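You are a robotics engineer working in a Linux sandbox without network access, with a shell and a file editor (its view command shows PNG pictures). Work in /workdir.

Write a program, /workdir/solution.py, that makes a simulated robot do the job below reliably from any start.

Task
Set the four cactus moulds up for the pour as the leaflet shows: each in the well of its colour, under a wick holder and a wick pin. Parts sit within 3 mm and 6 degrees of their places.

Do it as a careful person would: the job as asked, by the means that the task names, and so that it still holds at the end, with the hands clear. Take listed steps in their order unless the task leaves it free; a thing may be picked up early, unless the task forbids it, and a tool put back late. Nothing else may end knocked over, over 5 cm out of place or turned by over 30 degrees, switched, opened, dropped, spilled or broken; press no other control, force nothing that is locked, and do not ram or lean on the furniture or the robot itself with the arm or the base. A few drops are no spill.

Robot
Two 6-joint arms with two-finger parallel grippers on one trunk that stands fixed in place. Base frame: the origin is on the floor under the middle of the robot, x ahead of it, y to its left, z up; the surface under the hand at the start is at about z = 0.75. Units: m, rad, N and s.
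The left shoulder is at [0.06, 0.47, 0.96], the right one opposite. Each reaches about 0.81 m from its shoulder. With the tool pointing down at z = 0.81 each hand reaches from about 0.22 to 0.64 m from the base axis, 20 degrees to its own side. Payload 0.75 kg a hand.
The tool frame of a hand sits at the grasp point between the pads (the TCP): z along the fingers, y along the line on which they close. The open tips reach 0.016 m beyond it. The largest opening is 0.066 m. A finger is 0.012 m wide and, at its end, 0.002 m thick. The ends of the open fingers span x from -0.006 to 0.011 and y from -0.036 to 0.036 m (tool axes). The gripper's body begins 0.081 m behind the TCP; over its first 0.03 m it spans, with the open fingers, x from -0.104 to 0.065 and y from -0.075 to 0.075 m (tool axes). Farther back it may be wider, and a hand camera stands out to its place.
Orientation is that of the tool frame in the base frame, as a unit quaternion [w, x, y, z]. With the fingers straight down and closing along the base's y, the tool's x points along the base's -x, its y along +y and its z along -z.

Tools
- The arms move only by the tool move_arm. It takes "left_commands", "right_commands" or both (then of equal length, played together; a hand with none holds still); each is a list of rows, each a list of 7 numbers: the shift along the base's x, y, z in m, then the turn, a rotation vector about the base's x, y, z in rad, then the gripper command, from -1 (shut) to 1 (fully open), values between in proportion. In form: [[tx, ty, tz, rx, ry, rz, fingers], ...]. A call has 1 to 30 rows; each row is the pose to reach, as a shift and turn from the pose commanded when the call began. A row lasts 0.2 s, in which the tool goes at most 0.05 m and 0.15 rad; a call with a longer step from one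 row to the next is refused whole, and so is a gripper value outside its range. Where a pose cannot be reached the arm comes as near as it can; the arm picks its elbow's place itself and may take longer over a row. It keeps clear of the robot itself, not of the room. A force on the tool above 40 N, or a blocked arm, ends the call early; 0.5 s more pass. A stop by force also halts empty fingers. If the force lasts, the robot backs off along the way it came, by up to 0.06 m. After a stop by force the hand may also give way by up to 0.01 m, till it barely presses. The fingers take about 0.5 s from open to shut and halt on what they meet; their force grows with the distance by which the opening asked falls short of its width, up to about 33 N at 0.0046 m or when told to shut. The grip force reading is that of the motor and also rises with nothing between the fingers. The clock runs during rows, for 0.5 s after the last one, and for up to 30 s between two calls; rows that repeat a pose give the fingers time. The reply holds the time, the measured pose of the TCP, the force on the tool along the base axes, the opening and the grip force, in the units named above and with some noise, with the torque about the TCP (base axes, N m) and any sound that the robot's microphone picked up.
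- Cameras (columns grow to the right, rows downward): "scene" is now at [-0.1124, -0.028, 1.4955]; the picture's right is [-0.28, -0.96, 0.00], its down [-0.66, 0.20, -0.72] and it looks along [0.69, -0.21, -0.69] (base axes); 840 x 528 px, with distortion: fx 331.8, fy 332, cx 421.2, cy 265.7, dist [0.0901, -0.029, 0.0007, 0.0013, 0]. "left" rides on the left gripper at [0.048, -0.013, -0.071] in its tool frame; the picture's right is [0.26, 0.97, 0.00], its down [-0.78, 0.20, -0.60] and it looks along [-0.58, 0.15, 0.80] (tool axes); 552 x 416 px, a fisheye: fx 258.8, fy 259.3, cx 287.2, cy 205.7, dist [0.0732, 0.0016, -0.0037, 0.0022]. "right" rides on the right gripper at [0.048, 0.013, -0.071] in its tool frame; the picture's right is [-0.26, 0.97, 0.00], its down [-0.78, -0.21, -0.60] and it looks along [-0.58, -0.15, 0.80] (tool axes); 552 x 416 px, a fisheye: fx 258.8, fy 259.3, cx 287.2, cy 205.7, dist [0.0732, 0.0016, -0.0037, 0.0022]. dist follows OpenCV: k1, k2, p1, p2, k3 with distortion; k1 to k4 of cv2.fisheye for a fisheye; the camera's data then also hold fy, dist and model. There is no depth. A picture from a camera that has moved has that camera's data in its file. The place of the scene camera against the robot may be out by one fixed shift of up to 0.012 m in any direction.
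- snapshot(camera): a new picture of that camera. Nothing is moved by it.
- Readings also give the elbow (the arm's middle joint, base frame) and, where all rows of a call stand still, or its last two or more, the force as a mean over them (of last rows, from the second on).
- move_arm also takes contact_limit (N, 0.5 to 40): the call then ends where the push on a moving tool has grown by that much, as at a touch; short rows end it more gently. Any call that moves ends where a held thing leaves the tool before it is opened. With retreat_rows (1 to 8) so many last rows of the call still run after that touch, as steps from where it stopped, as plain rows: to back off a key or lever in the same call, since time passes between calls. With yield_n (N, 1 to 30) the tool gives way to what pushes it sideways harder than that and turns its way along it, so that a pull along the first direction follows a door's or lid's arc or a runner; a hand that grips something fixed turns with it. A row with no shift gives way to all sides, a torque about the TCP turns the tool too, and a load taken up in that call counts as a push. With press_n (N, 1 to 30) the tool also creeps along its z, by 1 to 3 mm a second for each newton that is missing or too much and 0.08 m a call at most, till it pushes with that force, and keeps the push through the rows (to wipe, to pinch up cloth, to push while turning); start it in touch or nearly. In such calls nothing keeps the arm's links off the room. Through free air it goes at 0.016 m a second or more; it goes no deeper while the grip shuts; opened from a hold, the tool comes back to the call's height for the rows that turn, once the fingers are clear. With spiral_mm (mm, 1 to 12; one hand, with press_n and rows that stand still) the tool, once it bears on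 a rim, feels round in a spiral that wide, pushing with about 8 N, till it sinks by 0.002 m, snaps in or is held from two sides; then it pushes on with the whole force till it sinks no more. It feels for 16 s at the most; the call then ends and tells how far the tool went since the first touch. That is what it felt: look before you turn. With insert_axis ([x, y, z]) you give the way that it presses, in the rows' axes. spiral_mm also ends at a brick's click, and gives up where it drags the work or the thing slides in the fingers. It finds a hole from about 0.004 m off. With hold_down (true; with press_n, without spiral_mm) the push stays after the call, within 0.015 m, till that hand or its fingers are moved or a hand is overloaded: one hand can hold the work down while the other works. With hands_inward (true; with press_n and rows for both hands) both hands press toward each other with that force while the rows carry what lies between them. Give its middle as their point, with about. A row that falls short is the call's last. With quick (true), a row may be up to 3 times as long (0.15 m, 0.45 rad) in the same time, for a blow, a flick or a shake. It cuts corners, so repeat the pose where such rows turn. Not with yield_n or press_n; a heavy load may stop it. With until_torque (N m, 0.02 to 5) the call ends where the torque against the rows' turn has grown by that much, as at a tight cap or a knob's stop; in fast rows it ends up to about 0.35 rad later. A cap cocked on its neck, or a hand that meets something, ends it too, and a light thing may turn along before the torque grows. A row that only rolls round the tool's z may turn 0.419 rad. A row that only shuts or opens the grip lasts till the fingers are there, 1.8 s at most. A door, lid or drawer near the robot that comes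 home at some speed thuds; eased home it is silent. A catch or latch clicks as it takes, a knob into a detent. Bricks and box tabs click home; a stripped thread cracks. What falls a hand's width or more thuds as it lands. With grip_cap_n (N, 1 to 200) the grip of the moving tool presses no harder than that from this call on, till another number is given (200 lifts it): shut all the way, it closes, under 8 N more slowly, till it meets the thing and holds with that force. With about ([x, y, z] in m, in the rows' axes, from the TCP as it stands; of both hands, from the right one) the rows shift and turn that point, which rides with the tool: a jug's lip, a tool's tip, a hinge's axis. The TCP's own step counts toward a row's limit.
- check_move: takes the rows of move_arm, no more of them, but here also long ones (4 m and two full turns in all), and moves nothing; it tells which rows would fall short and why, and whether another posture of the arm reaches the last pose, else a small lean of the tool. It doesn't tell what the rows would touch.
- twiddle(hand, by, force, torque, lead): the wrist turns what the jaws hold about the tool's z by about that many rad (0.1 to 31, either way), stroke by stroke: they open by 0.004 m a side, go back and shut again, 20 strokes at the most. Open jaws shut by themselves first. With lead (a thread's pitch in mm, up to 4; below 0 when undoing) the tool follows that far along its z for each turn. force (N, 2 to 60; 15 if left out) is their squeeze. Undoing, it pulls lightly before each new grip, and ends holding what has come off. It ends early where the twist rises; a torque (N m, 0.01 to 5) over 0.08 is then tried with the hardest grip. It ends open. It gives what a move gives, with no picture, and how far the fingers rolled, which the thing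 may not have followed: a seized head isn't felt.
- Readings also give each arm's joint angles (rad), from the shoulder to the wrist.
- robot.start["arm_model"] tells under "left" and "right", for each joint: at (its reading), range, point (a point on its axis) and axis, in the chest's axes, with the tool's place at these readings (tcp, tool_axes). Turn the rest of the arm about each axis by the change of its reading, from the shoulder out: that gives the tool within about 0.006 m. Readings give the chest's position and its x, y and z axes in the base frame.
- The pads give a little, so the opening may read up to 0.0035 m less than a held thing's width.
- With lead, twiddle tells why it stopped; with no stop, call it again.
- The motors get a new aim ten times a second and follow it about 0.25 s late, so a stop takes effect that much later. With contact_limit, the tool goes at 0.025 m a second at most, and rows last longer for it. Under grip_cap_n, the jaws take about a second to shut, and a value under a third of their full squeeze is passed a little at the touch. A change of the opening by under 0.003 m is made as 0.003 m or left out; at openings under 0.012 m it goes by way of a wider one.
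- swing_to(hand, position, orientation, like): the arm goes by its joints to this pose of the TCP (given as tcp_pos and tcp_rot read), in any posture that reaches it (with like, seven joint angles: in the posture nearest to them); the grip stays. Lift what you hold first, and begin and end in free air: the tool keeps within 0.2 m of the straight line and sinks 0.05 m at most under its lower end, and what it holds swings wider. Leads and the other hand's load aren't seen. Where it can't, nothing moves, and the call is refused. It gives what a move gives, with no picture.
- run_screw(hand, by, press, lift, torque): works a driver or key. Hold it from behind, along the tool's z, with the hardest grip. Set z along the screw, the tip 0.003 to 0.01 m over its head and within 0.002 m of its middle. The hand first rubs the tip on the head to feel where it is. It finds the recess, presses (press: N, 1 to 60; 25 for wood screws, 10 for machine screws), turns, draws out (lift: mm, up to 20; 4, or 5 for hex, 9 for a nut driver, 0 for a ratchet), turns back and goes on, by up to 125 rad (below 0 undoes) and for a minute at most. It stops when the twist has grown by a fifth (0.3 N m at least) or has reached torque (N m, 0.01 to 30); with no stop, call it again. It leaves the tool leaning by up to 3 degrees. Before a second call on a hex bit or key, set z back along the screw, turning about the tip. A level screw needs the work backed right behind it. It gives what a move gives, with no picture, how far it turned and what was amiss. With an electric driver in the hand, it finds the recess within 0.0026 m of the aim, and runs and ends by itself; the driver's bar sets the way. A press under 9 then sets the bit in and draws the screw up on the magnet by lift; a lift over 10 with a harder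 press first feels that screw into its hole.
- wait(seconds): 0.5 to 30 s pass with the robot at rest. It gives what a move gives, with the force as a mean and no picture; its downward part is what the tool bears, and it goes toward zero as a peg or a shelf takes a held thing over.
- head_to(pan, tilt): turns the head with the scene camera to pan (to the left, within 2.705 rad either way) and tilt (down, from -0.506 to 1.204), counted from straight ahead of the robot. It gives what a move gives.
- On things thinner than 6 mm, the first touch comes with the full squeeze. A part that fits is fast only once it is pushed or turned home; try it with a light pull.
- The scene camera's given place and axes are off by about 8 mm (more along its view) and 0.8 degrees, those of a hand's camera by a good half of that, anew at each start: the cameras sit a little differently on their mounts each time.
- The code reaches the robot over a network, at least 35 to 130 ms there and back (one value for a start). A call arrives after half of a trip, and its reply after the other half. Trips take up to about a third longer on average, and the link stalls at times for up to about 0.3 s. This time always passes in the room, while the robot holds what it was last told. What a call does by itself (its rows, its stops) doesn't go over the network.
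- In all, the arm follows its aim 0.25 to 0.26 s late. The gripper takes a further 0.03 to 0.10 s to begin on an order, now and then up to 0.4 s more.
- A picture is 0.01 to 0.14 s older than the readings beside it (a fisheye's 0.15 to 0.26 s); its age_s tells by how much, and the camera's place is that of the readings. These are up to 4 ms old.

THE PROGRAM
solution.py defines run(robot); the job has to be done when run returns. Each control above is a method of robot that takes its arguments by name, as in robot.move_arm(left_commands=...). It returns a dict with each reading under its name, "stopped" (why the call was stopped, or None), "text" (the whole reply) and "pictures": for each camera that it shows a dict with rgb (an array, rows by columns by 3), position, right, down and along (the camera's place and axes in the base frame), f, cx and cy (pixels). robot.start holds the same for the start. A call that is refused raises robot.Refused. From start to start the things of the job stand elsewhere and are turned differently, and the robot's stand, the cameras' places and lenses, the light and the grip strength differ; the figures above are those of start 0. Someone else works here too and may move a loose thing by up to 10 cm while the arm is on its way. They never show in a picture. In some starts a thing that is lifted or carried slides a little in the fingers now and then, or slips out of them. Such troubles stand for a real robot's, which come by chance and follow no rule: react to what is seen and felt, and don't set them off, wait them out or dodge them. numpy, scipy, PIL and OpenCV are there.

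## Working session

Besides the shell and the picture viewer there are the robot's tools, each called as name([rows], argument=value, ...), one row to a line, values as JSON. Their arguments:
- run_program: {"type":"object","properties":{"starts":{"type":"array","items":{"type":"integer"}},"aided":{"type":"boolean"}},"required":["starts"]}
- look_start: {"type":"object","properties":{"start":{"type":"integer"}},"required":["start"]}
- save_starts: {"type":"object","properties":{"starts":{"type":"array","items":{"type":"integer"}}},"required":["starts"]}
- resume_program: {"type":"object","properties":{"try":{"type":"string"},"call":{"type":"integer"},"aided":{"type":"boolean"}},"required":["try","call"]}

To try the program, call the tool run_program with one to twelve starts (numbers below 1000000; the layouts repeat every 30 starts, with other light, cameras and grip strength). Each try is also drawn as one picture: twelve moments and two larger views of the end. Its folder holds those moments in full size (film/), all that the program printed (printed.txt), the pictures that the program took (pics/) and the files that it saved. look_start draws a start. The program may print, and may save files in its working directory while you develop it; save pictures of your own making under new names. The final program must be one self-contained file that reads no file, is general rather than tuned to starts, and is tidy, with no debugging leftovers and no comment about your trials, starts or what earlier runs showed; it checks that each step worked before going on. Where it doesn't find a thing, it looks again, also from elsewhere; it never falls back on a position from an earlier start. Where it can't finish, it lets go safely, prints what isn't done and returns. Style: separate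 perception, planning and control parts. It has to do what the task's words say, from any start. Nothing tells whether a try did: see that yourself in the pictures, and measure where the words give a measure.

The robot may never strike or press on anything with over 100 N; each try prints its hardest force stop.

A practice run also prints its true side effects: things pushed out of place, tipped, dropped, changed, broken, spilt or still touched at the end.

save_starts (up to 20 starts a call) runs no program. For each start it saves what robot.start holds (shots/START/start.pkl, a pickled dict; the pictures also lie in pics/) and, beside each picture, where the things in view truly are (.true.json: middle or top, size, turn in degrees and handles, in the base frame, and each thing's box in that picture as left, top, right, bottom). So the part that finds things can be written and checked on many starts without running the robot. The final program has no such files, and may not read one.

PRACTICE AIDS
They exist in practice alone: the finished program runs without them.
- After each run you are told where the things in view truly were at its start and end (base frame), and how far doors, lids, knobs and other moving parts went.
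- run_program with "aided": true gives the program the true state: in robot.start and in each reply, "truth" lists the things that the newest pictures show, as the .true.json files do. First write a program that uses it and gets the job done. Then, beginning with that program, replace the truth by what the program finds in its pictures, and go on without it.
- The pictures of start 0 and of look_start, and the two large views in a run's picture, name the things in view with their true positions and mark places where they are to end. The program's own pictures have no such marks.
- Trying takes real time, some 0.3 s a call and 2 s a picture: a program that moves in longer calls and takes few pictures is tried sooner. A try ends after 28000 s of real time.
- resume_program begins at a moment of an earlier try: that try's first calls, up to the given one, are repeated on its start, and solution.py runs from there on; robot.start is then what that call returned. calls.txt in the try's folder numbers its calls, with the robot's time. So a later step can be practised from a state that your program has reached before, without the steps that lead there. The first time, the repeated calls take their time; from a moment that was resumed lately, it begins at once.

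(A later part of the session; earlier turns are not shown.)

```bash
cd /workdir; ls; ls runs; wc -l src/*; cat dev/build.sh; cat src/00_geometry.py src/10_shapes.py
```

```text
dev
pics
runs
shots
solution.py
src
start0
v
003_start26
004_start0
005_start0
006_start0
006_start1
006_start3
007_start0
007_start3
008_start0
009_start0
010_start0
011_start3
012_start17
012_start3
013_start17
014_start17
014_start27
015_start28
   99 src/00_geometry.py
  309 src/10_shapes.py
  288 src/20_fitting.py
  188 src/30_locating.py
  146 src/35_eyes.py
   66 src/40_kinematics.py
  150 src/45_planning.py
  140 src/50_control.py
  195 src/60_job.py
 1581 total
#!/bin/bash
cd /workdir; cat src/*.py "$@" > solution.py; python3 -c "import ast;ast.parse(open('solution.py').read())"; wc -l solution.py
"""Sets four cactus moulds up for the pour: mould, wick holder and wick pin at each well.

Parts of the file:
  geometry    poses and rotations
  shapes      what the kit and the fingers look like
  perception  cameras, fitting shapes to pictures, finding things
  planning    the arm's kinematics, choice of hand and grasp
  control     moving a soft arm exactly
  the job     pick, place, check, and what to do after a mishap

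A pose is a 4x4 matrix.  A small change of a pose is [turn, shift] in its own axes.
Lengths are in metres and angles in radians.
"""
from collections import namedtuple

import cv2
import numpy as np
from scipy.linalg import block_diag
from scipy.spatial import ConvexHull
from scipy.spatial.transform import Rotation

# ============================================================================ geometry

MM = 1e-3
DEG = np.pi / 180
X, Y, Z = np.eye(3)


def turn(vector):
    """The rotation matrix of a rotation vector."""
    return cv2.Rodrigues(np.asarray(vector, float))[0]


def turn_vector(matrix):
    return Rotation.from_matrix(matrix).as_rotvec()


def pose(rotation=None, position=(0, 0, 0)):
    T = np.eye(4)
    T[:3, 3] = position
    if rotation is not None:
        T[:3, :3] = rotation
    return T


def inverse(T):
    return pose(T[:3, :3].T, -T[:3, :3].T @ T[:3, 3])


def transform(T, points):
    return np.asarray(points) @ T[:3, :3].T + T[:3, 3]


def nudged(T, change):
    return T @ pose(turn(change[:3]), change[3:])


def change_between(A, B):
    """The change that takes pose A to pose B."""
    D = inverse(A) @ B
    return np.r_[turn_vector(D[:3, :3]), D[:3, 3]]


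def shifted(T, shift):
    """The pose T moved along the axes of the frame it is given in."""
    return pose(T[:3, :3], T[:3, 3] + shift)


def adjoint(T):
    """Takes a change given in the axes of T to the frame that T is given in."""
    R = T[:3, :3]
    return np.block([[R, np.zeros((3, 3))], [np.cross(T[:3, 3], R.T).T, R]])


def reframed(doubt, T):
    """A covariance given in the axes of T, in the frame that T is given in."""
    return adjoint(T) @ doubt @ adjoint(T).T


def unit(v):
    return v / np.maximum(np.linalg.norm(v, axis=-1, keepdims=True), 1e-12)


def angle_between(a, b):
    return float(np.arccos(np.clip(unit(a) @ unit(b), -1, 1)))


def heading(direction):
    return float(np.arctan2(direction[1], direction[0]))


def spin(angle):
    return pose(turn(Z * angle))


def spread(turns, shifts):
    """A covariance of a pose from standard deviations in degrees and millimetres."""
    return np.diag(np.r_[np.broadcast_to(turns, 3) * DEG, np.broadcast_to(shifts, 3) * MM] ** 2)


# ============================================================================== shapes
# A shape has its origin in the middle of its foot, with z up.  It gives
#   edges(eye)  the edges that show from a viewpoint
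#   solids      convex bodies that hide what lies behind them
#   pieces      the corners of convex bodies that a hand must keep clear of
#   points      points on its outline, to search for it by

COLOURS = ("purple", "yellow", "blue", "pink")
RGB = {
    "wood": (170, 115, 75), "wood side": (85, 55, 32), "post": (225, 170, 115),
    "post side": (135, 88, 48), "brass": (170, 100, 25), "board": (140, 138, 138),
    "border": (215, 180, 130), "white": (208, 198, 188), "white side": (125, 118, 108),
    "holder": (225, 172, 100), "hole": (95, 58, 35), "black": (45, 40, 42),
    "purple ring": (170, 120, 190), "yellow ring": (228, 198, 92),
    "blue ring": (155, 185, 220), "pink ring": (245, 162, 178),
    "purple": (135, 88, 165), "yellow": (205, 172, 48), "blue": (85, 135, 178), "pink": (205, 105, 135),
}
GROUNDS = ("board", "wood", "white")
DARK_FLOOR = 15.0           # added to a pixel's value before it is used in a ratio

# point, tangent, outward direction, expected colour step outward (zero: any) and weight
Edges = namedtuple("Edges", "point tangent outward step weight")


def log_colour(name):
    return np.log(np.array(RGB[name]) + DARK_FLOOR)


def colour_step(inner, outer):
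    return log_colour(outer) - log_colour(inner)


def hue_step(inner, outer):
    """A colour step without its brightness, which shading makes unreliable."""
    step = colour_step(inner, outer)
    return step - step.mean()


def make_edges(point, tangent, outward, step, weight=1.0):
    shape = np.shape(point)
    return Edges(np.asarray(point), np.broadcast_to(tangent, shape), np.broadcast_to(outward, shape),
                 np.broadcast_to(step, shape), np.broadcast_to(weight, shape[:1]))


def join(parts):
    return Edges(*(np.concatenate(column) for column in zip(*parts)))


def select(edges, which):
    return Edges(*(column[which] for column in edges))


def moved_edges(edges, T):
    R = T[:3, :3]
    return Edges(transform(T, edges.point), edges.tangent @ R.T, edges.outward @ R.T, edges.step, edges.weight)


def line(a, b, count, outward, step, weight=1.0):
    a, b = np.array(a, float), np.array(b, float)
    along = (np.arange(count)[:, None] + 0.5) / count
    return make_edges(a + (b - a) * along, unit(b - a), np.array(outward, float), step, weight)


def spokes(count, first=0.0, last=2 * np.pi):
    angle = first + (last - first) * (np.arange(count) + 0.5) / count
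    return np.stack([np.cos(angle), np.sin(angle), 0 * angle], 1)


def circle(centre, radius, count, step, weight=1.0, first=0.0, last=2 * np.pi):
    out = spokes(count, first, last)
    return make_edges(np.array(centre) + radius * out, np.cross(Z, out), out, step, weight)


def rod_sides(foot, radius, low, high, count, eye, step, weight=1.0):
    """The two outlines of an upright rod, as seen from eye."""
    foot = np.array([foot[0], foot[1], 0.0])
    towards = (eye - foot) * [1, 1, 0]
    cosine = radius / max(np.linalg.norm(towards), 1.01 * radius)
    towards = unit(towards)
    parts = []
    for side in (-1, 1):
        out = towards * cosine + side * np.cross(Z, towards) * np.sqrt(1 - cosine ** 2)
        parts.append(line(foot + radius * out + Z * low, foot + radius * out + Z * high, count, out, step, weight))
    return join(parts)


def box_top(centre, half, height, inset, pitch, eye, to_side, to_ground, weight=1.0):
    """The rim of a box's top.  A rim whose side face shows only as a sliver is left out."""
    centre, parts = np.array(centre, float), []
    for axis in (0, 1):
        along, reach = np.eye(3)[1 - axis], half[1 - axis] - inset
        for side in (-1, 1):
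            out = side * np.eye(3)[axis]
            middle = centre + out * half[axis]
            rim = line(middle - along * reach, middle + along * reach, max(2, int(2 * reach / pitch)), out, to_ground, weight)
            sight = eye - rim.point
            side_angle = height * (sight @ out) / np.sum(sight ** 2, 1)
            rim = rim._replace(step=np.where(side_angle[:, None] > 0, to_side, to_ground))
            parts.append(select(rim, (side_angle < 0) | (side_angle > 0.012)))
    return join(parts)


def outline(points, eye, count, step, weight=1.0):
    """The outline of the convex body round these points, as seen from eye."""
    axis = unit(points.mean(0) - eye)
    across = unit(np.cross(axis, np.eye(3)[np.argmin(np.abs(axis))]))
    plane = np.array([across, np.cross(axis, across)])
    flat = (points - eye) @ plane.T / ((points - eye) @ axis)[:, None]
    corner = ConvexHull(flat).vertices
    after = np.roll(corner, -1)
    sides = flat[after] - flat[corner]
    length = np.linalg.norm(sides, axis=1)
    ends = np.cumsum(length)
    at = (np.arange(count) + 0.5) / count * ends[-1]
    k = np.searchsorted(ends, at)
    share = ((at - ends[k]) / length[k] + 1)[:, None]
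    first, second = points[corner[k]], points[after[k]]
    outward = unit(sides[k] @ [[0, -1], [1, 0]]) @ plane
    return make_edges(first + share * (second - first), unit(second - first), outward, step, weight)


def lathe(profile, count=36):
    """Points on a body of revolution with this list of (radius, height)."""
    return np.vstack([radius * spokes(count) + Z * height for radius, height in profile])


def solid(points):
    """The faces (normal, offset) of the convex body round these points."""
    return np.unique(np.round(ConvexHull(points).equations, 7), axis=0)


def filled(corners, counts):
    """A grid of points in a body whose eight corners are listed like those of a box."""
    points = np.reshape(corners, (2, 2, 2, 3))
    for axis, count in enumerate(counts):
        share = np.linspace(0, 1, count)
        points = np.moveaxis(np.tensordot(np.stack([1 - share, share], 1), points, (1, axis)), 0, axis)
    return points.reshape(-1, 3)


def box_corners(centre, half_x, half_y, low, high):
    return np.array([[centre[0] + i * half_x, centre[1] + j * half_y, z]
                     for i in (-1, 1) for j in (-1, 1) for z in (low, high)])


class Stand:
    """The wooden stand: four wells along y, each ringed in its colour, between two posts with pegs."""
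    HALF = (53.8 * MM, 164.9 * MM)
    TOP, WELL_FLOOR, POST_TOP, PEG_TOP = 22.4 * MM, 8 * MM, 49 * MM, 60 * MM
    RING, POST_X, POST_HALF, PEG = (28.13 * MM, 31.8 * MM), 41 * MM, 6.85 * MM, 1.73 * MM
    WELL_Y = dict(zip(COLOURS, (-120 * MM, -40 * MM, 40 * MM, 120 * MM)))
    colour, probe = "wood", 12 * MM

    def __init__(self):
        self.posts = [(side * self.POST_X, y) for y in self.WELL_Y.values() for side in (-1, 1)]
        self.points = box_corners((0, 0), *self.HALF, 0, self.TOP - 0.5 * MM)
        blocks = [self.points] + [box_corners(post, 7 * MM, 7 * MM, 0, self.POST_TOP - 0.3 * MM) for post in self.posts]
        self.solids = [solid(block) for block in blocks]
        self.pieces = blocks + [box_corners(post, self.PEG, self.PEG, 0, self.PEG_TOP) for post in self.posts]

    def edges(self, eye):
        parts = [box_top((0, 0, self.TOP - 0.4 * MM), self.HALF, self.TOP, 8 * MM, 7 * MM, eye,
                         colour_step("wood", "wood side"), hue_step("wood", "board"), 0.4)]
        for colour, y in self.WELL_Y.items():
            step = colour_step("wood", colour + " ring")
            parts.append(circle((0, y, self.TOP), self.RING[0], 40, step))
            parts.append(circle((0, y, self.TOP), self.RING[1], 40, -step))
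        for post in self.posts:
            parts.append(box_top((*post, self.POST_TOP), (self.POST_HALF,) * 2, self.POST_TOP - self.TOP, 1 * MM,
                                 2.9 * MM, eye, colour_step("post", "post side"), colour_step("post", "wood")))
            parts.append(rod_sides(post, self.PEG, self.POST_TOP + 2 * MM, self.PEG_TOP - 3 * MM, 3, eye,
                                   colour_step("brass", "post"), 0.7))
        return join(parts)


class Board:
    """The board under the kit, with its border, the holders' rails and the pins' block.  Its origin is on its face."""
    HALF, BORDER, THICKNESS = (130 * MM, 360 * MM), 3.7 * MM, 9 * MM
    STAND = (60 * MM, 0, 0)
    RAILS = ((25 * MM, -270 * MM), (95 * MM, -270 * MM))
    RAIL_HALF, RAIL_TOP = (3.9 * MM, 75 * MM), 12 * MM
    BLOCK, BLOCK_HALF, BLOCK_TOP = (-70 * MM, -245 * MM), (11.9 * MM, 90 * MM), 47 * MM

    def __init__(self):
        self.solids = [solid(box_corners(self.BLOCK, *self.BLOCK_HALF, 0, self.BLOCK_TOP - 0.3 * MM))]
        self.pieces = [box_corners((0, 0), *self.HALF, -self.THICKNESS, 0),
                       box_corners(self.BLOCK, *self.BLOCK_HALF, 0, self.BLOCK_TOP)]
        self.pieces += [box_corners(rail, *self.RAIL_HALF, 0, self.RAIL_TOP) for rail in self.RAILS]

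    def edges(self, eye):
        step = colour_step("board", "border")
        inner = np.array(self.HALF) - self.BORDER
        to_side, to_board = colour_step("white", "white side"), colour_step("white", "board")
        parts = []
        for half, sign in ((inner, 1), (self.HALF, -1)):
            for axis in (0, 1):
                along = np.eye(3)[1 - axis] * (half[1 - axis] - 15 * MM)
                for side in (-1, 1):
                    out = side * np.eye(3)[axis]
                    middle = out * half[axis]
                    parts.append(line(middle - along, middle + along, (60, 24)[axis], out, sign * step, 0.7))
        for rail in self.RAILS:
            parts.append(box_top((*rail, self.RAIL_TOP), self.RAIL_HALF, self.RAIL_TOP, 1.5 * MM, 5 * MM, eye,
                                 to_side, to_board, 0.7))
        parts.append(box_top((*self.BLOCK, self.BLOCK_TOP), self.BLOCK_HALF, self.BLOCK_TOP, 3 * MM, 4.5 * MM, eye,
                             to_side, to_board))
        return join(parts)


class Mould:
    """A ribbed barrel with a star-shaped mouth."""
    WIDTH, HEIGHT = 51 * MM, 40 * MM
    PROFILE = ((24.1 * MM, 0), (25.4 * MM, 7 * MM), (25.35 * MM, 32 * MM), (23.1 * MM, 40 * MM))
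    SYMMETRY, STAR = 16, (20 * MM, 14.5 * MM)
    probe, middle = 6 * MM, Z * 20 * MM

    def __init__(self, colour, squash=np.eye(3)):
        self.colour = colour
        self.points = lathe(self.PROFILE) @ squash
        self.solids = [solid(lathe([(23.5 * MM, 2 * MM), (23.5 * MM, 39 * MM)], 12) @ squash)]
        self.pieces = [self.points]
        half = np.pi / self.SYMMETRY
        corners = spokes(2 * self.SYMMETRY, -half / 2, 2 * np.pi - half / 2) * np.tile(self.STAR, self.SYMMETRY)[:, None]
        corners = (corners + Z * self.HEIGHT) @ squash
        self.star = join([line(a + 0.2 * (b - a), a + 0.8 * (b - a), 2, unit(np.cross(b - a, Z)), np.full(3, 0.7))
                          for a, b in zip(corners, np.roll(corners, -1, 0))])

    def squeezed(self, direction, width):
        """This mould as it looks when pressed to that width along that direction."""
        return Mould(self.colour, np.eye(3) - np.outer(direction, direction) * max(1 - width / self.WIDTH, 0))

    def edges(self, eye):
        body = outline(self.points, eye, 70, 0, 0.6)
        return join([body, self.star]) if unit(eye - Z * self.HEIGHT)[2] > 0.3 else body


class Holder:
    """A flat stick along x with round ends and three holes."""
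    LENGTH, WIDTH, HEIGHT, SYMMETRY = 111.2 * MM, 13.8 * MM, 5 * MM, 2
    HOLES = ((-41 * MM, 3.23 * MM), (0.0, 2.74 * MM), (41 * MM, 3.23 * MM))
    colour, probe, middle = "holder", 4 * MM, Z * 2.5 * MM

    def __init__(self):
        self.solids = [solid(box_corners((0, 0), 53 * MM, 6.8 * MM, 0, self.HEIGHT - 0.3 * MM))]
        disc = lathe(((self.WIDTH / 2, 0), (self.WIDTH / 2, self.HEIGHT)), 12)
        self.points = np.vstack([disc + X * x for x in np.linspace(-0.5, 0.5, 15) * (self.LENGTH - self.WIDTH)])
        self.pieces = [self.points]

    def edges(self, eye):
        top, straight = self.HEIGHT, (self.LENGTH - self.WIDTH) / 2
        rim = []
        for side in (-1, 1):
            y, first = side * self.WIDTH / 2, -side * np.pi / 2
            rim.append(line((-straight, y, top), (straight, y, top), 18, side * Y, 0, 0.6))
            rim.append(circle((side * straight, 0, top), self.WIDTH / 2, 6, 0, 0.6, first, first + np.pi))
        rim = join(rim)
        side_shows = np.sum(unit(eye - rim.point) * rim.outward, 1) > 0.1
        rim = rim._replace(step=np.where(side_shows[:, None], [-0.5, -0.5, -0.4], 0))
        holes = [circle((x, 0, top), radius, 12, colour_step("hole", "holder"), 1.3) for x, radius in self.HOLES]
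        return join([rim] + holes)


class Pin:
    """A pointed steel shaft under a black head.  Its origin is the tip."""
    WIDTH, HEIGHT, SHAFT, SYMMETRY = 14 * MM, 60 * MM, 44 * MM, 24
    HEAD = ((5 * MM, SHAFT), (7 * MM, 46 * MM), (7 * MM, 58 * MM), (5.05 * MM, HEIGHT))
    RADIUS, POINT = 1.25 * MM, 4 * MM
    colour, probe, middle = "black", 4 * MM, Z * 52 * MM

    def __init__(self):
        self.points = lathe(self.HEAD, 24)
        self.solids = [solid(lathe(((6.4 * MM, 45.5 * MM), (6.4 * MM, 58.5 * MM)), 12))]
        self.pieces = [self.points, lathe([(self.RADIUS, z) for z in np.linspace(0, self.SHAFT, 8)], 4)]
        self.cone = lathe(((0.55 * MM, 0), (self.RADIUS, self.POINT), (self.RADIUS, 2 * self.POINT)), 12)

    def edges(self, eye):
        point, low, high = outline(self.cone, eye, 16, 0, 1.2), 1.2 * self.POINT, self.SHAFT - 8 * MM
        count = int(angle_between(eye - Z * low, eye - Z * high) / 0.008) + 2       # the longer it looks, the more it counts
        return join([outline(self.points, eye, 28, colour_step("black", "white side")),
                     rod_sides((0, 0), self.RADIUS, low, high, count, eye, 0, 0.7),
                     select(point, point.point[:, 2] < 0.9 * self.POINT)])


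class Fingers:
    """The two fingers at some opening, in the tool frame."""
    TIP, TIP_HALF_WIDTH, WIDEST = np.array([2.5, 0, 16]) * MM, 5.5 * MM, 66 * MM
    WEDGE = np.array([[-1.2, 0, 16], [7, 0, 16], [-1.2, 2, 16], [8.4, 2, 16], [-29, 6, -60], [27, 7, -60],
                      [-25, 35, -60], [23.5, 35, -60]]) * MM
    KNUCKLE = np.array([[x, y, z] for y in (5, 35) for x, z in ((18, -25), (29, -38), (32, -50), (28, -65), (0, -65))]) * MM

    def __init__(self, width):
        self.width = width
        self.solids = [solid(self.placed(part, side)) for side in (-1, 1) for part in (self.WEDGE, self.KNUCKLE)]

    def placed(self, points, side):
        return (points + Y * self.width / 2) * [1, side, 1]

    def edges(self, eye):
        lines = (((9.06, 3.42, 12.72), (14.09, 14.55, -12.7), 12, (1, 1, 0)),
                 ((4.6, 0, 16), (0.2, 0, 16.05), 5, (0, 0, 1)),
                 ((-2.7, 0.32, 12), (-20.8, 5.37, -37.3), 14, (-1, -1, 0)))
        return join([line(*self.placed(np.array([a, b]) * MM, side), count, np.array(outward) * [1, side, 1],
                          colour_step("black", "board")) for side in (-1, 1) for a, b, count, outward in lines])

    def skin(self):
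        """Points all over both fingers."""
        points = np.vstack([filled(self.WEDGE, (12, 3, 4)), self.KNUCKLE])
        return np.vstack([self.placed(points, side) for side in (-1, 1)])
```

```bash
cd /workdir; cat src/20_fitting.py src/30_locating.py
```

```text
# ========================================================================== perception

TABLE = 0.75
HEAD_DOUBT = spread(0.8, 10)


class View:
    """One picture, with the lens that took it and the pose that the robot read for it."""

    def __init__(self, picture):
        self.rgb = np.asarray(picture["rgb"])
        self.image = cv2.GaussianBlur(self.rgb.astype(np.float32), (0, 0), 0.7)
        self.size = np.array(self.rgb.shape[1::-1])
        self.focal = np.array([picture["f"], picture.get("fy", picture["f"])])
        self.centre = np.array([picture["cx"], picture["cy"]])
        self.lens = np.r_[np.array(picture.get("dist", ()), float), np.zeros(5)]
        self.fisheye = picture.get("model") == "fisheye"
        axes = np.array([picture["right"], picture["down"], picture["along"]]).T
        self.read = pose(Rotation.from_matrix(axes).as_matrix(), picture["position"])

    def project(self, points):
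        """Pixels of points that are given in the camera's frame."""
        k = self.lens
        if self.fisheye:
            r = np.maximum(np.hypot(points[..., 0], points[..., 1]), 1e-12)
            angle = np.minimum(np.arctan2(r, points[..., 2]), 1.6)
            q = angle ** 2
            flat = points[..., :2] * (angle * (1 + q * (k[0] + q * (k[1] + q * (k[2] + q * k[3])))) / r)[..., None]
        else:
            x, y = np.moveaxis(points[..., :2] / np.maximum(points[..., 2:], 1e-3), -1, 0)
            q = np.minimum(x * x + y * y, 2.5)
            gain = 1 + q * (k[0] + q * (k[1] + q * k[4]))
            flat = np.stack([x * gain + 2 * k[2] * x * y + k[3] * (q + 2 * x * x),
                             y * gain + k[2] * (q + 2 * y * y) + 2 * k[3] * x * y], -1)
        return flat * self.focal + self.centre

    def slopes(self, points):
        """How the pixels of these points move with the points, (n, 2, 3)."""
        here = self.project(points)
        return np.stack([(self.project(points + 1e-5 * axis) - here) / 1e-5 for axis in np.eye(3)], -1)

    def shows(self, pixels, margin=4):
        inside = np.all((pixels > margin) & (pixels < self.size - 1 - margin), -1)
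        if self.fisheye:
            inside &= np.linalg.norm(pixels - self.size / 2, axis=-1) < 0.5 * self.size[0]
        return inside

    def sample(self, pixels, image=None):
        """The picture's values at these pixels."""
        flat = np.asarray(pixels, np.float32).reshape(-1, 2)
        grid = np.resize(flat, (len(flat) // 1024 + 1, 1024, 2))
        values = cv2.remap(self.image if image is None else image, grid, None, cv2.INTER_LINEAR, borderMode=cv2.BORDER_REPLICATE)
        return values.reshape(-1, 3)[:len(flat)].reshape(np.shape(pixels)[:-1] + (3,))


class Body:
    """A shape at a pose; doubt is the covariance of that pose, or None where it counts as known."""

    def __init__(self, shape, at, doubt=None):
        self.shape, self.at, self.doubt = shape, at, doubt


def carried(bodies, T):
    """These bodies, given in the frame T, in the frame that T is given in."""
    return [Body(body.shape, T @ body.at) for body in bodies]


def hidden(points, eye, bodies):
    """Which points a solid of these bodies hides from eye."""
    result = np.zeros(len(points), bool)
    for body in bodies:
        back = inverse(body.at)
        start = transform(back, points)
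        way = transform(back, eye) - start
        for faces in body.shape.solids:
            height, rate = start @ faces[:, :3].T + faces[:, 3], way @ faces[:, :3].T
            crossing = -height / np.where(np.abs(rate) < 1e-12, 1e-12, rate)
            enter = np.where(rate < 0, crossing, 0).max(1)
            leave = np.where(rate >= 0, crossing, 1).min(1)
            result |= np.maximum(enter, 0) < np.minimum(leave, 1)
    return result


def visible_edges(view, camera, body, others, clearance=1.2 * MM):
    """The edges of a body, in its own frame, that lie in the picture with nothing before or close beside them."""
    eye = camera[:3, 3]
    edges = body.shape.edges(transform(inverse(body.at), eye))
    edges = select(edges, view.shows(view.project(transform(inverse(camera) @ body.at, edges.point))))
    placed = moved_edges(edges, body.at)
    others = [other for other in others if other is not body]
    beside = np.vstack([placed.point + side * clearance * placed.outward for side in (-1, 1)])
    blocked = hidden(beside, eye, others).reshape(2, -1).any(0)
    if not isinstance(body.shape, Fingers):
        blocked |= hidden(placed.point + 0.3 * MM * placed.outward, eye, [body])
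    return select(edges, ~blocked)


def edge_pixels(view, seen):
    """Pixels, outward picture normals and pixel slopes of edges given in the camera's frame."""
    slopes = view.slopes(seen.point)
    tangent = unit(np.einsum("nij,nj->ni", slopes, seen.tangent))
    normal = tangent @ [[0, -1], [1, 0]]
    normal *= np.sign(np.einsum("ni,nij,nj->n", normal, slopes, seen.outward) + 1e-9)[:, None]
    return view.project(seen.point), normal, slopes


def search_edges(view, pixels, normals, steps, reach):
    """How far along its normal each edge truly lies, in pixels, and whether it was found."""
    offsets = np.arange(-reach - 1.5, reach + 1.51, 0.5)
    across = pixels[:, None] + offsets[:, None] * normals[:, None]
    along = (normals @ [[0, 1], [-1, 0]])[:, None]
    profile = sum(view.sample(across + k * along) for k in (-1, 0, 1)) / 3
    rise = profile[:, 4:] - profile[:, :-4]
    level = (profile[:, 4:] + profile[:, :-4]) / 2 + DARK_FLOOR
    expected = unit(steps)[:, None]
    free = ~steps.any(1)[:, None]

    def strength(gradient):
        match = np.sum(gradient * expected, 2)
        rest = gradient - match[..., None] * expected
        rest = np.linalg.norm(rest - rest.mean(2, keepdims=True), axis=2)
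        return np.where(free, np.linalg.norm(gradient, axis=2), match - 0.5 * rest)

    offsets, rows = offsets[2:-2], np.arange(len(pixels))
    score = strength(rise / level)
    peak = (score[:, 1:-1] >= score[:, :-2]) & (score[:, 1:-1] >= score[:, 2:])
    full = np.where(free[:, 0], 0.3, 0.45 * np.linalg.norm(steps, axis=1))[:, None]
    merit = peak * np.minimum(score[:, 1:-1] / full, 1) * np.exp(-0.4 * (offsets[1:-1] / reach) ** 2)
    best = np.argmax(merit, 1) + 1
    found = peak[rows, best - 1] & (score[rows, best] > np.maximum(0.2 * full[:, 0], 0.04))
    even = rise / level[rows, best][:, None]
    even = np.where(free, np.linalg.norm(even, axis=2), np.sum(even * expected, 2))
    near = np.clip(best[:, None] + [-1, 0, 1], 1, even.shape[1] - 2)
    best = near[rows, np.argmax(even[rows[:, None], near], 1)]
    before, top, after = (even[rows, best + k] for k in (-1, 0, 1))
    fraction = np.clip(0.5 * (before - after) / np.minimum(before - 2 * top + after, -1e-9), -1, 1)
    return offsets[best] + 0.5 * fraction, found


# camera pose and its covariance; per body: pose, covariance, edges matched, edges looked for, and how closely they match
Fit = namedtuple("Fit", "camera doubt bodies")
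BodyFit = namedtuple("BodyFit", "at doubt matched sought score")
PIXEL_NOISE = 0.6


def fit(view, camera, doubt, bodies, blockers=(), first=None, reaches=(6, 4, 2.5, 1.5, 1.5)):
    """Adjusts the camera (if doubt is given) and each doubtful body till their edges lie on the picture's.

    The given poses are the prior.  first maps "camera" or a body to another pose to begin from.
    blockers only hide things; they are given in the camera's frame.
    """
    first = first or {}
    priors = [camera] + [body.at for body in bodies]
    doubts = [doubt] + [body.doubt for body in bodies]
    now = [first.get("camera", camera)] + [first.get(body, body.at) for body in bodies]
    free = [k for k, d in enumerate(doubts) if d is not None]
    place = {k: slice(6 * i, 6 * i + 6) for i, k in enumerate(free)}
    stiffness = np.zeros((6 * len(free),) * 2)
    for k in free:
        stiffness[place[k], place[k]] = np.linalg.inv(doubts[k])

    for round_, reach in enumerate(reaches):
        if round_ % 2 == 0:
            placed = [Body(body.shape, at) for body, at in zip(bodies, now[1:])]
            edges = [visible_edges(view, now[0], body, placed + carried(blockers, now[0])) for body in placed]
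        owner = np.repeat(np.arange(1, len(now)), [len(e.point) for e in edges])
        if not len(owner):
            return Fit(now[0], doubt, [BodyFit(body.at, body.doubt, 0, 0, 0) for body in bodies])
        relative = [inverse(now[0]) @ at for at in now]
        seen = join([moved_edges(e, T) for e, T in zip(edges, relative[1:])])
        pixels, normals, slopes = edge_pixels(view, seen)
        offset, found = search_edges(view, pixels, normals, seen.step, reach)
        pull = np.einsum("ni,nij->nj", normals, slopes)
        lever = np.hstack([np.cross(seen.point, pull), pull])
        jacobian = np.zeros((len(owner), len(stiffness)))
        for k in free:
            if k == 0:
                jacobian[:, place[k]] = -lever
            else:
                jacobian[owner == k, place[k]] = lever[owner == k] @ adjoint(relative[k])
        strayed = np.concatenate([change_between(priors[k], now[k]) for k in free] + [[]])
        change = np.zeros(len(stiffness))
        for scale in (0.8 * reach, 0.5 * reach, 0.3 * reach, 0.3 * reach):
            weight = found * seen.weight ** 2 / (1 + ((offset - jacobian @ change) / scale) ** 2) ** 2 / PIXEL_NOISE ** 2
            information = jacobian.T @ (jacobian * weight[:, None]) + stiffness
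            change = np.linalg.solve(information, jacobian.T @ (weight * offset) - stiffness @ strayed)
        for k in free:
            now[k] = nudged(now[k], change[place[k]])

    miss = np.where(found, np.abs(offset - jacobian @ change), np.inf)
    score = seen.weight * (np.exp(-0.5 * (miss / PIXEL_NOISE) ** 2) - 0.35)
    covariance = np.linalg.inv(information)
    after = [covariance[place[k], place[k]] if k in place else None for k in range(len(now))]
    return Fit(now[0], after[0], [BodyFit(now[k], after[k], np.sum(miss[owner == k] < 1), np.sum(owner == k), score[owner == k].sum())
                                  for k in range(1, len(now))])


def rough_changes(view, seen, to_camera, doubt, count=3, limit=76):
    """Likely changes of a pose whose doubt is too wide for fit, best first.

    seen are the edges in the camera's frame; to_camera takes a change of that pose to their motion in this frame.
    """
    if len(seen.point) < 8:
        return [np.zeros(6)]
    rng = np.random.default_rng(0)
    seen = select(seen, rng.permutation(len(seen.point))[:220])
    pixels, normals, slopes = edge_pixels(view, seen)
    motion = np.concatenate([np.cross(seen.point[:, None], slopes), slopes], 2) @ to_camera
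    radius = int(np.clip(3 * np.sqrt(np.einsum("nij,jk,nik->n", motion, doubt, motion).max()), 12, limit) / 2)
    logs = np.log(cv2.GaussianBlur(view.image, (0, 0), 0.8) + DARK_FLOOR)
    rises = np.concatenate(np.gradient(logs, axis=(1, 0)), 2)
    rises = np.pad(rises, ((2 * radius + 2,) * 2, (2 * radius + 2,) * 2, (0, 0)))
    maps = np.empty((len(pixels), 2 * radius + 1, 2 * radius + 1), np.float32)
    for k, (u, v) in enumerate(np.round(pixels).astype(int) + 2):
        patch = rises[v:v + 4 * radius + 1, u:u + 4 * radius + 1]
        step = seen.step[k] if seen.step[k].any() else np.full(3, 0.3)
        match = patch @ np.outer(normals[k], step / (0.2 * step @ step)).astype(np.float32).ravel()
        match = np.clip(match if seen.step[k].any() else np.abs(match), 0, 1)
        near = 0.5 * cv2.dilate(match, np.ones((3, 3))) + 0.5 * cv2.dilate(match, np.ones((7, 7)))
        maps[k] = near[::2, ::2]
    stiffness = np.linalg.inv(doubt)
    moves = (motion / 2).reshape(-1, 6).T.astype(np.float32)

    def merit(changes):
        cell = np.clip(changes.astype(np.float32) @ moves + (radius + 0.5), 0, 2 * radius).astype(np.int32)
        support = maps[np.arange(len(maps)), cell[:, 1::2], cell[:, ::2]].mean(1)
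        return support - 0.004 * np.sum((changes @ stiffness) * changes, 1)

    metric = np.einsum("nij,nik->jk", motion, motion) / len(motion)

    def best_few(changes, keep, apart):
        order = changes[np.argsort(-merit(changes))[:600]]
        kept = []
        while len(order) and len(kept) < keep:
            kept.append(order[0])
            gap = order - order[0]
            order = order[np.sum((gap @ metric) * gap, 1) > apart ** 2]
        return np.array(kept)

    changes = rng.standard_normal((12000, 6)) @ np.linalg.cholesky(doubt).T * 1.2
    for keep, pixels_off in ((40, 4.0), (20, 2.5), (10, 1.2)):
        kept = best_few(changes, keep, pixels_off)
        jitter = np.linalg.cholesky(np.linalg.inv(metric / pixels_off ** 2 + 2 * stiffness))
        changes = np.vstack([kept, np.repeat(kept, 100, 0) + rng.standard_normal((100 * len(kept), 6)) @ jitter.T * 0.7])
    return list(best_few(changes, count, 4.0))


def share_matched(fits):
    return sum(f.matched for f in fits) / max(sum(f.sought for f in fits), 1)


def locate_camera(view, camera, doubt, bodies, blockers=()):
    """Fits a camera whose pose may be well off, trying the likely rough poses in turn."""
    everything = list(bodies) + carried(blockers, camera)
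    seen = join([moved_edges(visible_edges(view, camera, body, everything), inverse(camera) @ body.at) for body in bodies])
    best = None
    for change in rough_changes(view, seen, -np.eye(6), doubt):
        result = fit(view, camera, doubt, bodies, blockers, {"camera": nudged(camera, change)})
        if best is None or sum(f.matched for f in result.bodies) > sum(f.matched for f in best.bodies):
            best = result
        if share_matched(best.bodies) > 0.7:
            break
    return best


def locate_swung(view, camera, body, pivot, blockers):
    """Fits a body that may have swung far about the y axis of the pivot frame, which is given in its own."""
    def fitted(angle):
        at = body.at @ pivot @ pose(turn(Y * angle)) @ inverse(pivot)
        doubt = reframed(spread([0.15, 1.2, 0.15], [1, 0.08, 1]), pivot)
        return fit(view, camera, None, [Body(body.shape, at, doubt)], blockers, None, (2.5, 1.5, 1.5)).bodies[0]

    return max((fitted(angle) for angle in np.arange(-24, 25, 2) * DEG), key=lambda result: result.score)


def locate_body(view, camera, body, blockers=()):
    """Fits one body whose pose may be well off, from a known camera pose."""
    def fitted(change):
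        return fit(view, camera, None, [body], blockers, {body: nudged(body.at, change)}, (4, 3, 2, 1.5, 1.5)).bodies[0]

    best = fitted(np.zeros(6))
    if share_matched([best]) > 0.75:
        return best
    relative = inverse(camera) @ body.at
    seen = moved_edges(visible_edges(view, camera, body, carried(blockers, camera)), relative)
    return max([best] + [fitted(change) for change in rough_changes(view, seen, adjoint(relative), body.doubt)],
               key=lambda result: result.matched)


class Relief:
    """The height of everything on and round the board, on a grid."""
    CELL, CORNER, SIZE = 2 * MM, np.array([-0.1, -0.95]), (520, 950)

    def __init__(self, pieces):
        grid = np.full(self.SIZE, TABLE, np.float32)
        for corners in sorted(pieces, key=lambda corners: corners[:, 2].max()):
            cells = np.round((corners[:, 1::-1] - self.CORNER[::-1]) / self.CELL * 16).astype(np.int32)
            cv2.fillConvexPoly(grid, cv2.convexHull(cells), float(corners[:, 2].max()), shift=4)
        self.grids = {0: grid}

    def height(self, points, margin=0.0):
        """The greatest height within margin of each point."""
        cells = round(margin / self.CELL)
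        if cells not in self.grids:
            disc = cv2.getStructuringElement(cv2.MORPH_ELLIPSE, (2 * cells + 1,) * 2)
            self.grids[cells] = cv2.dilate(self.grids[0], disc)
        index = np.clip(((points[..., :2] - self.CORNER) / self.CELL + 0.5).astype(np.int32), 0, np.array(self.SIZE) - 1)
        return self.grids[cells][index[..., 0], index[..., 1]]

    def depth(self, poses, points, margin):
        """How far each pose has to rise for these points, given in its frame, to come clear."""
        placed = np.float32(points) @ np.float32(poses[:, :3, :3]).transpose(0, 2, 1) + np.float32(poses[:, None, :3, 3])
        return (self.height(placed, margin) - placed[..., 2]).max(1)


def pieces_of(bodies):
    return [transform(body.at, piece) for body in bodies for piece in body.shape.pieces]


def flat_grid(frame, half, pitch):
    """Points on a rectangle in the xy plane of a frame."""
    x, y = np.meshgrid(*(np.arange(-h, h + 1e-9, pitch) for h in half))
    return transform(frame, np.stack([x.ravel(), y.ravel(), 0 * x.ravel()], 1))


def rests(shape):
    """The ways in which a shape can come to rest, upright first, each as a list of poses turned about z.

    Each pose has the shape's middle over the origin and its support at z = 0.
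    """
    def poses(rotation, count=1, whole=2 * np.pi):
        T = pose(rotation, -rotation @ shape.middle * [1, 1, 0])
        T = shifted(T, -Z * transform(T, shape.points)[:, 2].min())
        return [spin(whole * k / count) @ T for k in range(count)]

    if isinstance(shape, Holder):
        return [poses(np.eye(3), 36, np.pi)]
    lying = poses(turn(Y * np.pi / 2), 12) if isinstance(shape, Mould) else poses(turn(Y * 83 * DEG), 24)
    return [poses(np.eye(3)), lying, poses(turn(Y * np.pi))]


def colour_miss(logs, shape):
    """How far these log colours are from the shape's own; brightness counts less than hue."""
    step = logs - log_colour(shape.colour)
    return np.linalg.norm(step - 0.6 * step.mean(-1, keepdims=True), axis=-1)


def outline_support(view, camera, shape, rest, places, tile):
    """How well (0 to 1) the picture shows the shape, in this rest, at each place."""
    back, plain = inverse(camera), np.eye(3) - 0.5 / 3
    expected = np.array([colour_step(shape.colour, ground) for ground in GROUNDS if ground != shape.colour]) @ plain
    support = np.zeros(len(places))
    tiles = np.unique(np.round(places / tile), axis=0, return_inverse=True)[1].ravel()
    for k in range(tiles.max() + 1):
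        here = places[tiles == k]
        rim = outline(transform(rest, shape.points), camera[:3, 3] - here.mean(0), 24, 0)
        probes = rim.point + np.array([-1, 1])[:, None, None] * shape.probe * rim.outward
        pixels = view.project(transform(back, here[:, None, None] + probes))
        inner, outer = np.moveaxis(np.log(view.sample(pixels) + DARK_FLOOR), 1, 0)
        miss = np.linalg.norm(((outer - inner) @ plain)[:, :, None] - expected, axis=3) / np.linalg.norm(expected, axis=1)
        alike = np.clip(2 - colour_miss(inner, shape) / 0.35, 0, 1)
        support[tiles == k] = np.mean(np.maximum(1 - miss.min(2), 0) * alike * view.shows(pixels).all(1), 1)
    return support


def likeliest(view, camera, shape, places, share):
    """The indices of that share of these places whose pixels have most nearly the shape's colour."""
    pixels = view.project(transform(inverse(camera), places))
    miss = colour_miss(np.log(view.sample(pixels) + DARK_FLOOR), shape)
    shown = np.flatnonzero(view.shows(pixels))
    return shown[np.argsort(miss[shown])[:max(1, int(share * len(shown)))]]


def best_apart(scored, count, apart):
    """The best of some (score, pose, middle), no two with their middles close together."""
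    kept = []
    for entry in sorted(scored, key=lambda entry: -entry[0]):
        if all(np.linalg.norm(entry[2] - other[2]) > apart for other in kept):
            kept.append(entry)
        if len(kept) == count:
            break
    return kept


def rough_places(view, camera, shape, way, places, relief):
    """The few poses, of one way of resting, at which the picture looks most like the shape."""
    scored = []
    for rest in way:
        feet = transform(rest, shape.points)
        here = places.copy()
        here[:, 2] = relief.height(places[:, None] + feet[feet[:, 2] < 1.5 * MM]).max(1)
        here = here[here[:, 2] + rest[2, 3] > TABLE - 1 * MM]
        if len(here):
            support = outline_support(view, camera, shape, rest, here, 0.4 * abs(camera[2, 3] - TABLE))
            scored += [(support[k], shifted(rest, here[k]), here[k]) for k in np.argsort(-support)[:40] if support[k] > 0.25]
    return [rough for _, rough, _ in best_apart(scored, 6, 15 * MM)]


def level_doubt(at, turns, shifts):
    """A covariance of the pose at, from standard deviations along the base's axes."""
    return reframed(spread(turns, shifts), pose(at[:3, :3].T))


class Scene:
    """Where the board, the stand and the twelve parts are believed to be.  A lost or held one has no pose."""

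    def __init__(self):
        self.board, self.stand = Body(Board(), None), Body(Stand(), None)
        self.moulds = {colour: Body(Mould(colour), None) for colour in COLOURS}
        self.holders = [Body(Holder(), None) for _ in COLOURS]
        self.pins = [Body(Pin(), None) for _ in COLOURS]
        self.parts = list(self.moulds.values()) + self.holders + self.pins

    def placed(self, but=None):
        return [body for body in [self.board, self.stand] + self.parts if body.at is not None and body is not but]

    def find_stand(self, view):
        """Finds the stand and the board under it in a picture from the head; gives that camera's pose, or None."""
        shape, height = self.stand.shape, TABLE + Board.THICKNESS
        places = flat_grid(pose(None, (0.45, 0, height)), (0.25, 0.5), 14 * MM)
        places = places[likeliest(view, view.read, shape, places + Z * shape.TOP, 0.25)]
        scored = []
        for angle in np.arange(-90, 90, 5) * DEG:
            support = outline_support(view, view.read, shape, spin(angle), places, 1.0)
            scored += [(support[k], shifted(spin(angle), places[k]), places[k]) for k in np.argsort(-support)[:5]]
        for _, rough, _ in best_apart(scored, 6, 30 * MM):
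            fits = [locate_body(view, view.read, Body(shape, rough @ spin(angle), spread([1, 1, 3], [14, 14, 8])))
                    for angle in (0, np.pi)]
            at = max(fits, key=lambda result: result.matched).at
            at = shifted(spin(heading(at[:3, 0])), [*at[:2, 3], height])
            both = [Body(shape, at, spread([1e-3, 1e-3, 1], [8, 8, 1e-3])),
                    Body(self.board.shape, at @ pose(None, np.negative(Board.STAND)), spread([1e-3, 1e-3, 1], [8, 8, 1e-3]))]
            result = locate_camera(view, view.read, HEAD_DOUBT, both)
            if min(share_matched([one]) for one in result.bodies) > 0.45:
                self.stand.at, self.board.at = (one.at for one in result.bodies)
                self.stand.doubt = spread([1e-3, 1e-3, 0.3], [1, 1, 1e-3])
                return result.camera
        return None

    def find(self, part, view, camera, blockers=(), fallen=True):
        """Searches one picture for a part that has no pose, and gives it one if it is there."""
        shape, eye, known = part.shape, camera[:3, 3], self.placed()
        relief = Relief(pieces_of(known))
        places = flat_grid(self.board.at @ pose(None, -X * 0.04), np.array(Board.HALF) + [0.07, 0.14], shape.probe)
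        places[:, 2] = relief.height(places, 6 * MM)
        middles = places + Z * shape.WIDTH / 2
        twins = [body for body in known if type(body.shape) is type(shape)]
        free = ~hidden(middles, eye, known + carried(blockers, camera)) & ~hidden(2 * middles - eye, eye, twins)
        places = places[free][likeliest(view, camera, shape, middles[free], 0.12)]
        others = carried(known, inverse(camera)) + list(blockers)
        best, best_merit = None, 0
        for way in rests(shape)[:None if fallen else 1]:
            for rough in rough_places(view, camera, shape, way, places, relief):
                result = locate_body(view, camera, Body(shape, rough, level_doubt(rough, [3, 3, 8], [4, 4, 1])), others)
                merit = result.matched - 0.5 * (result.sought - result.matched)
                taken = hidden(2 * transform(result.at, shape.middle[None]) - eye, eye, twins)[0]
                if result.matched >= max(0.55 * result.sought, 16) and merit > best_merit and not taken:
                    best, best_merit = result, merit
        if best is not None:
            part.at, part.doubt = best.at, best.doubt + level_doubt(best.at, [0.1, 0.1, 1], [2, 2, 0.1])
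            self.settle(part, view, camera, blockers)
        return best is not None

    def settle(self, part, view, camera, blockers=()):
        """Where a part seems to stand level on what lies under it, and the picture allows it, takes it that it does."""
        shape, known = part.shape, self.placed(part)
        level = shifted(spin(heading(part.at[:3, 0])), part.at[:3, 3])
        feet = transform(level, shape.points[shape.points[:, 2] < shape.points[:, 2].min() + 1e-6])
        level = shifted(level, Z * (Relief(pieces_of(known)).height(feet).max() - feet[0, 2]))
        if abs((level - part.at)[2, 3]) < 5 * MM and angle_between(part.at[:3, 2], Z) < 8 * DEG:
            others = carried(known, inverse(camera)) + list(blockers)
            free = fit(view, camera, None, [part], others, None, (1.5,)).bodies[0]
            held = fit(view, camera, None, [Body(shape, level, spread([0.1, 0.1, 3], [3, 3, 0.1]))], others).bodies[0]
            if held.matched > 0.85 * free.matched:
                part.at, part.doubt = held.at, held.doubt + spread([0, 0, 1], [2, 2, 0])
```

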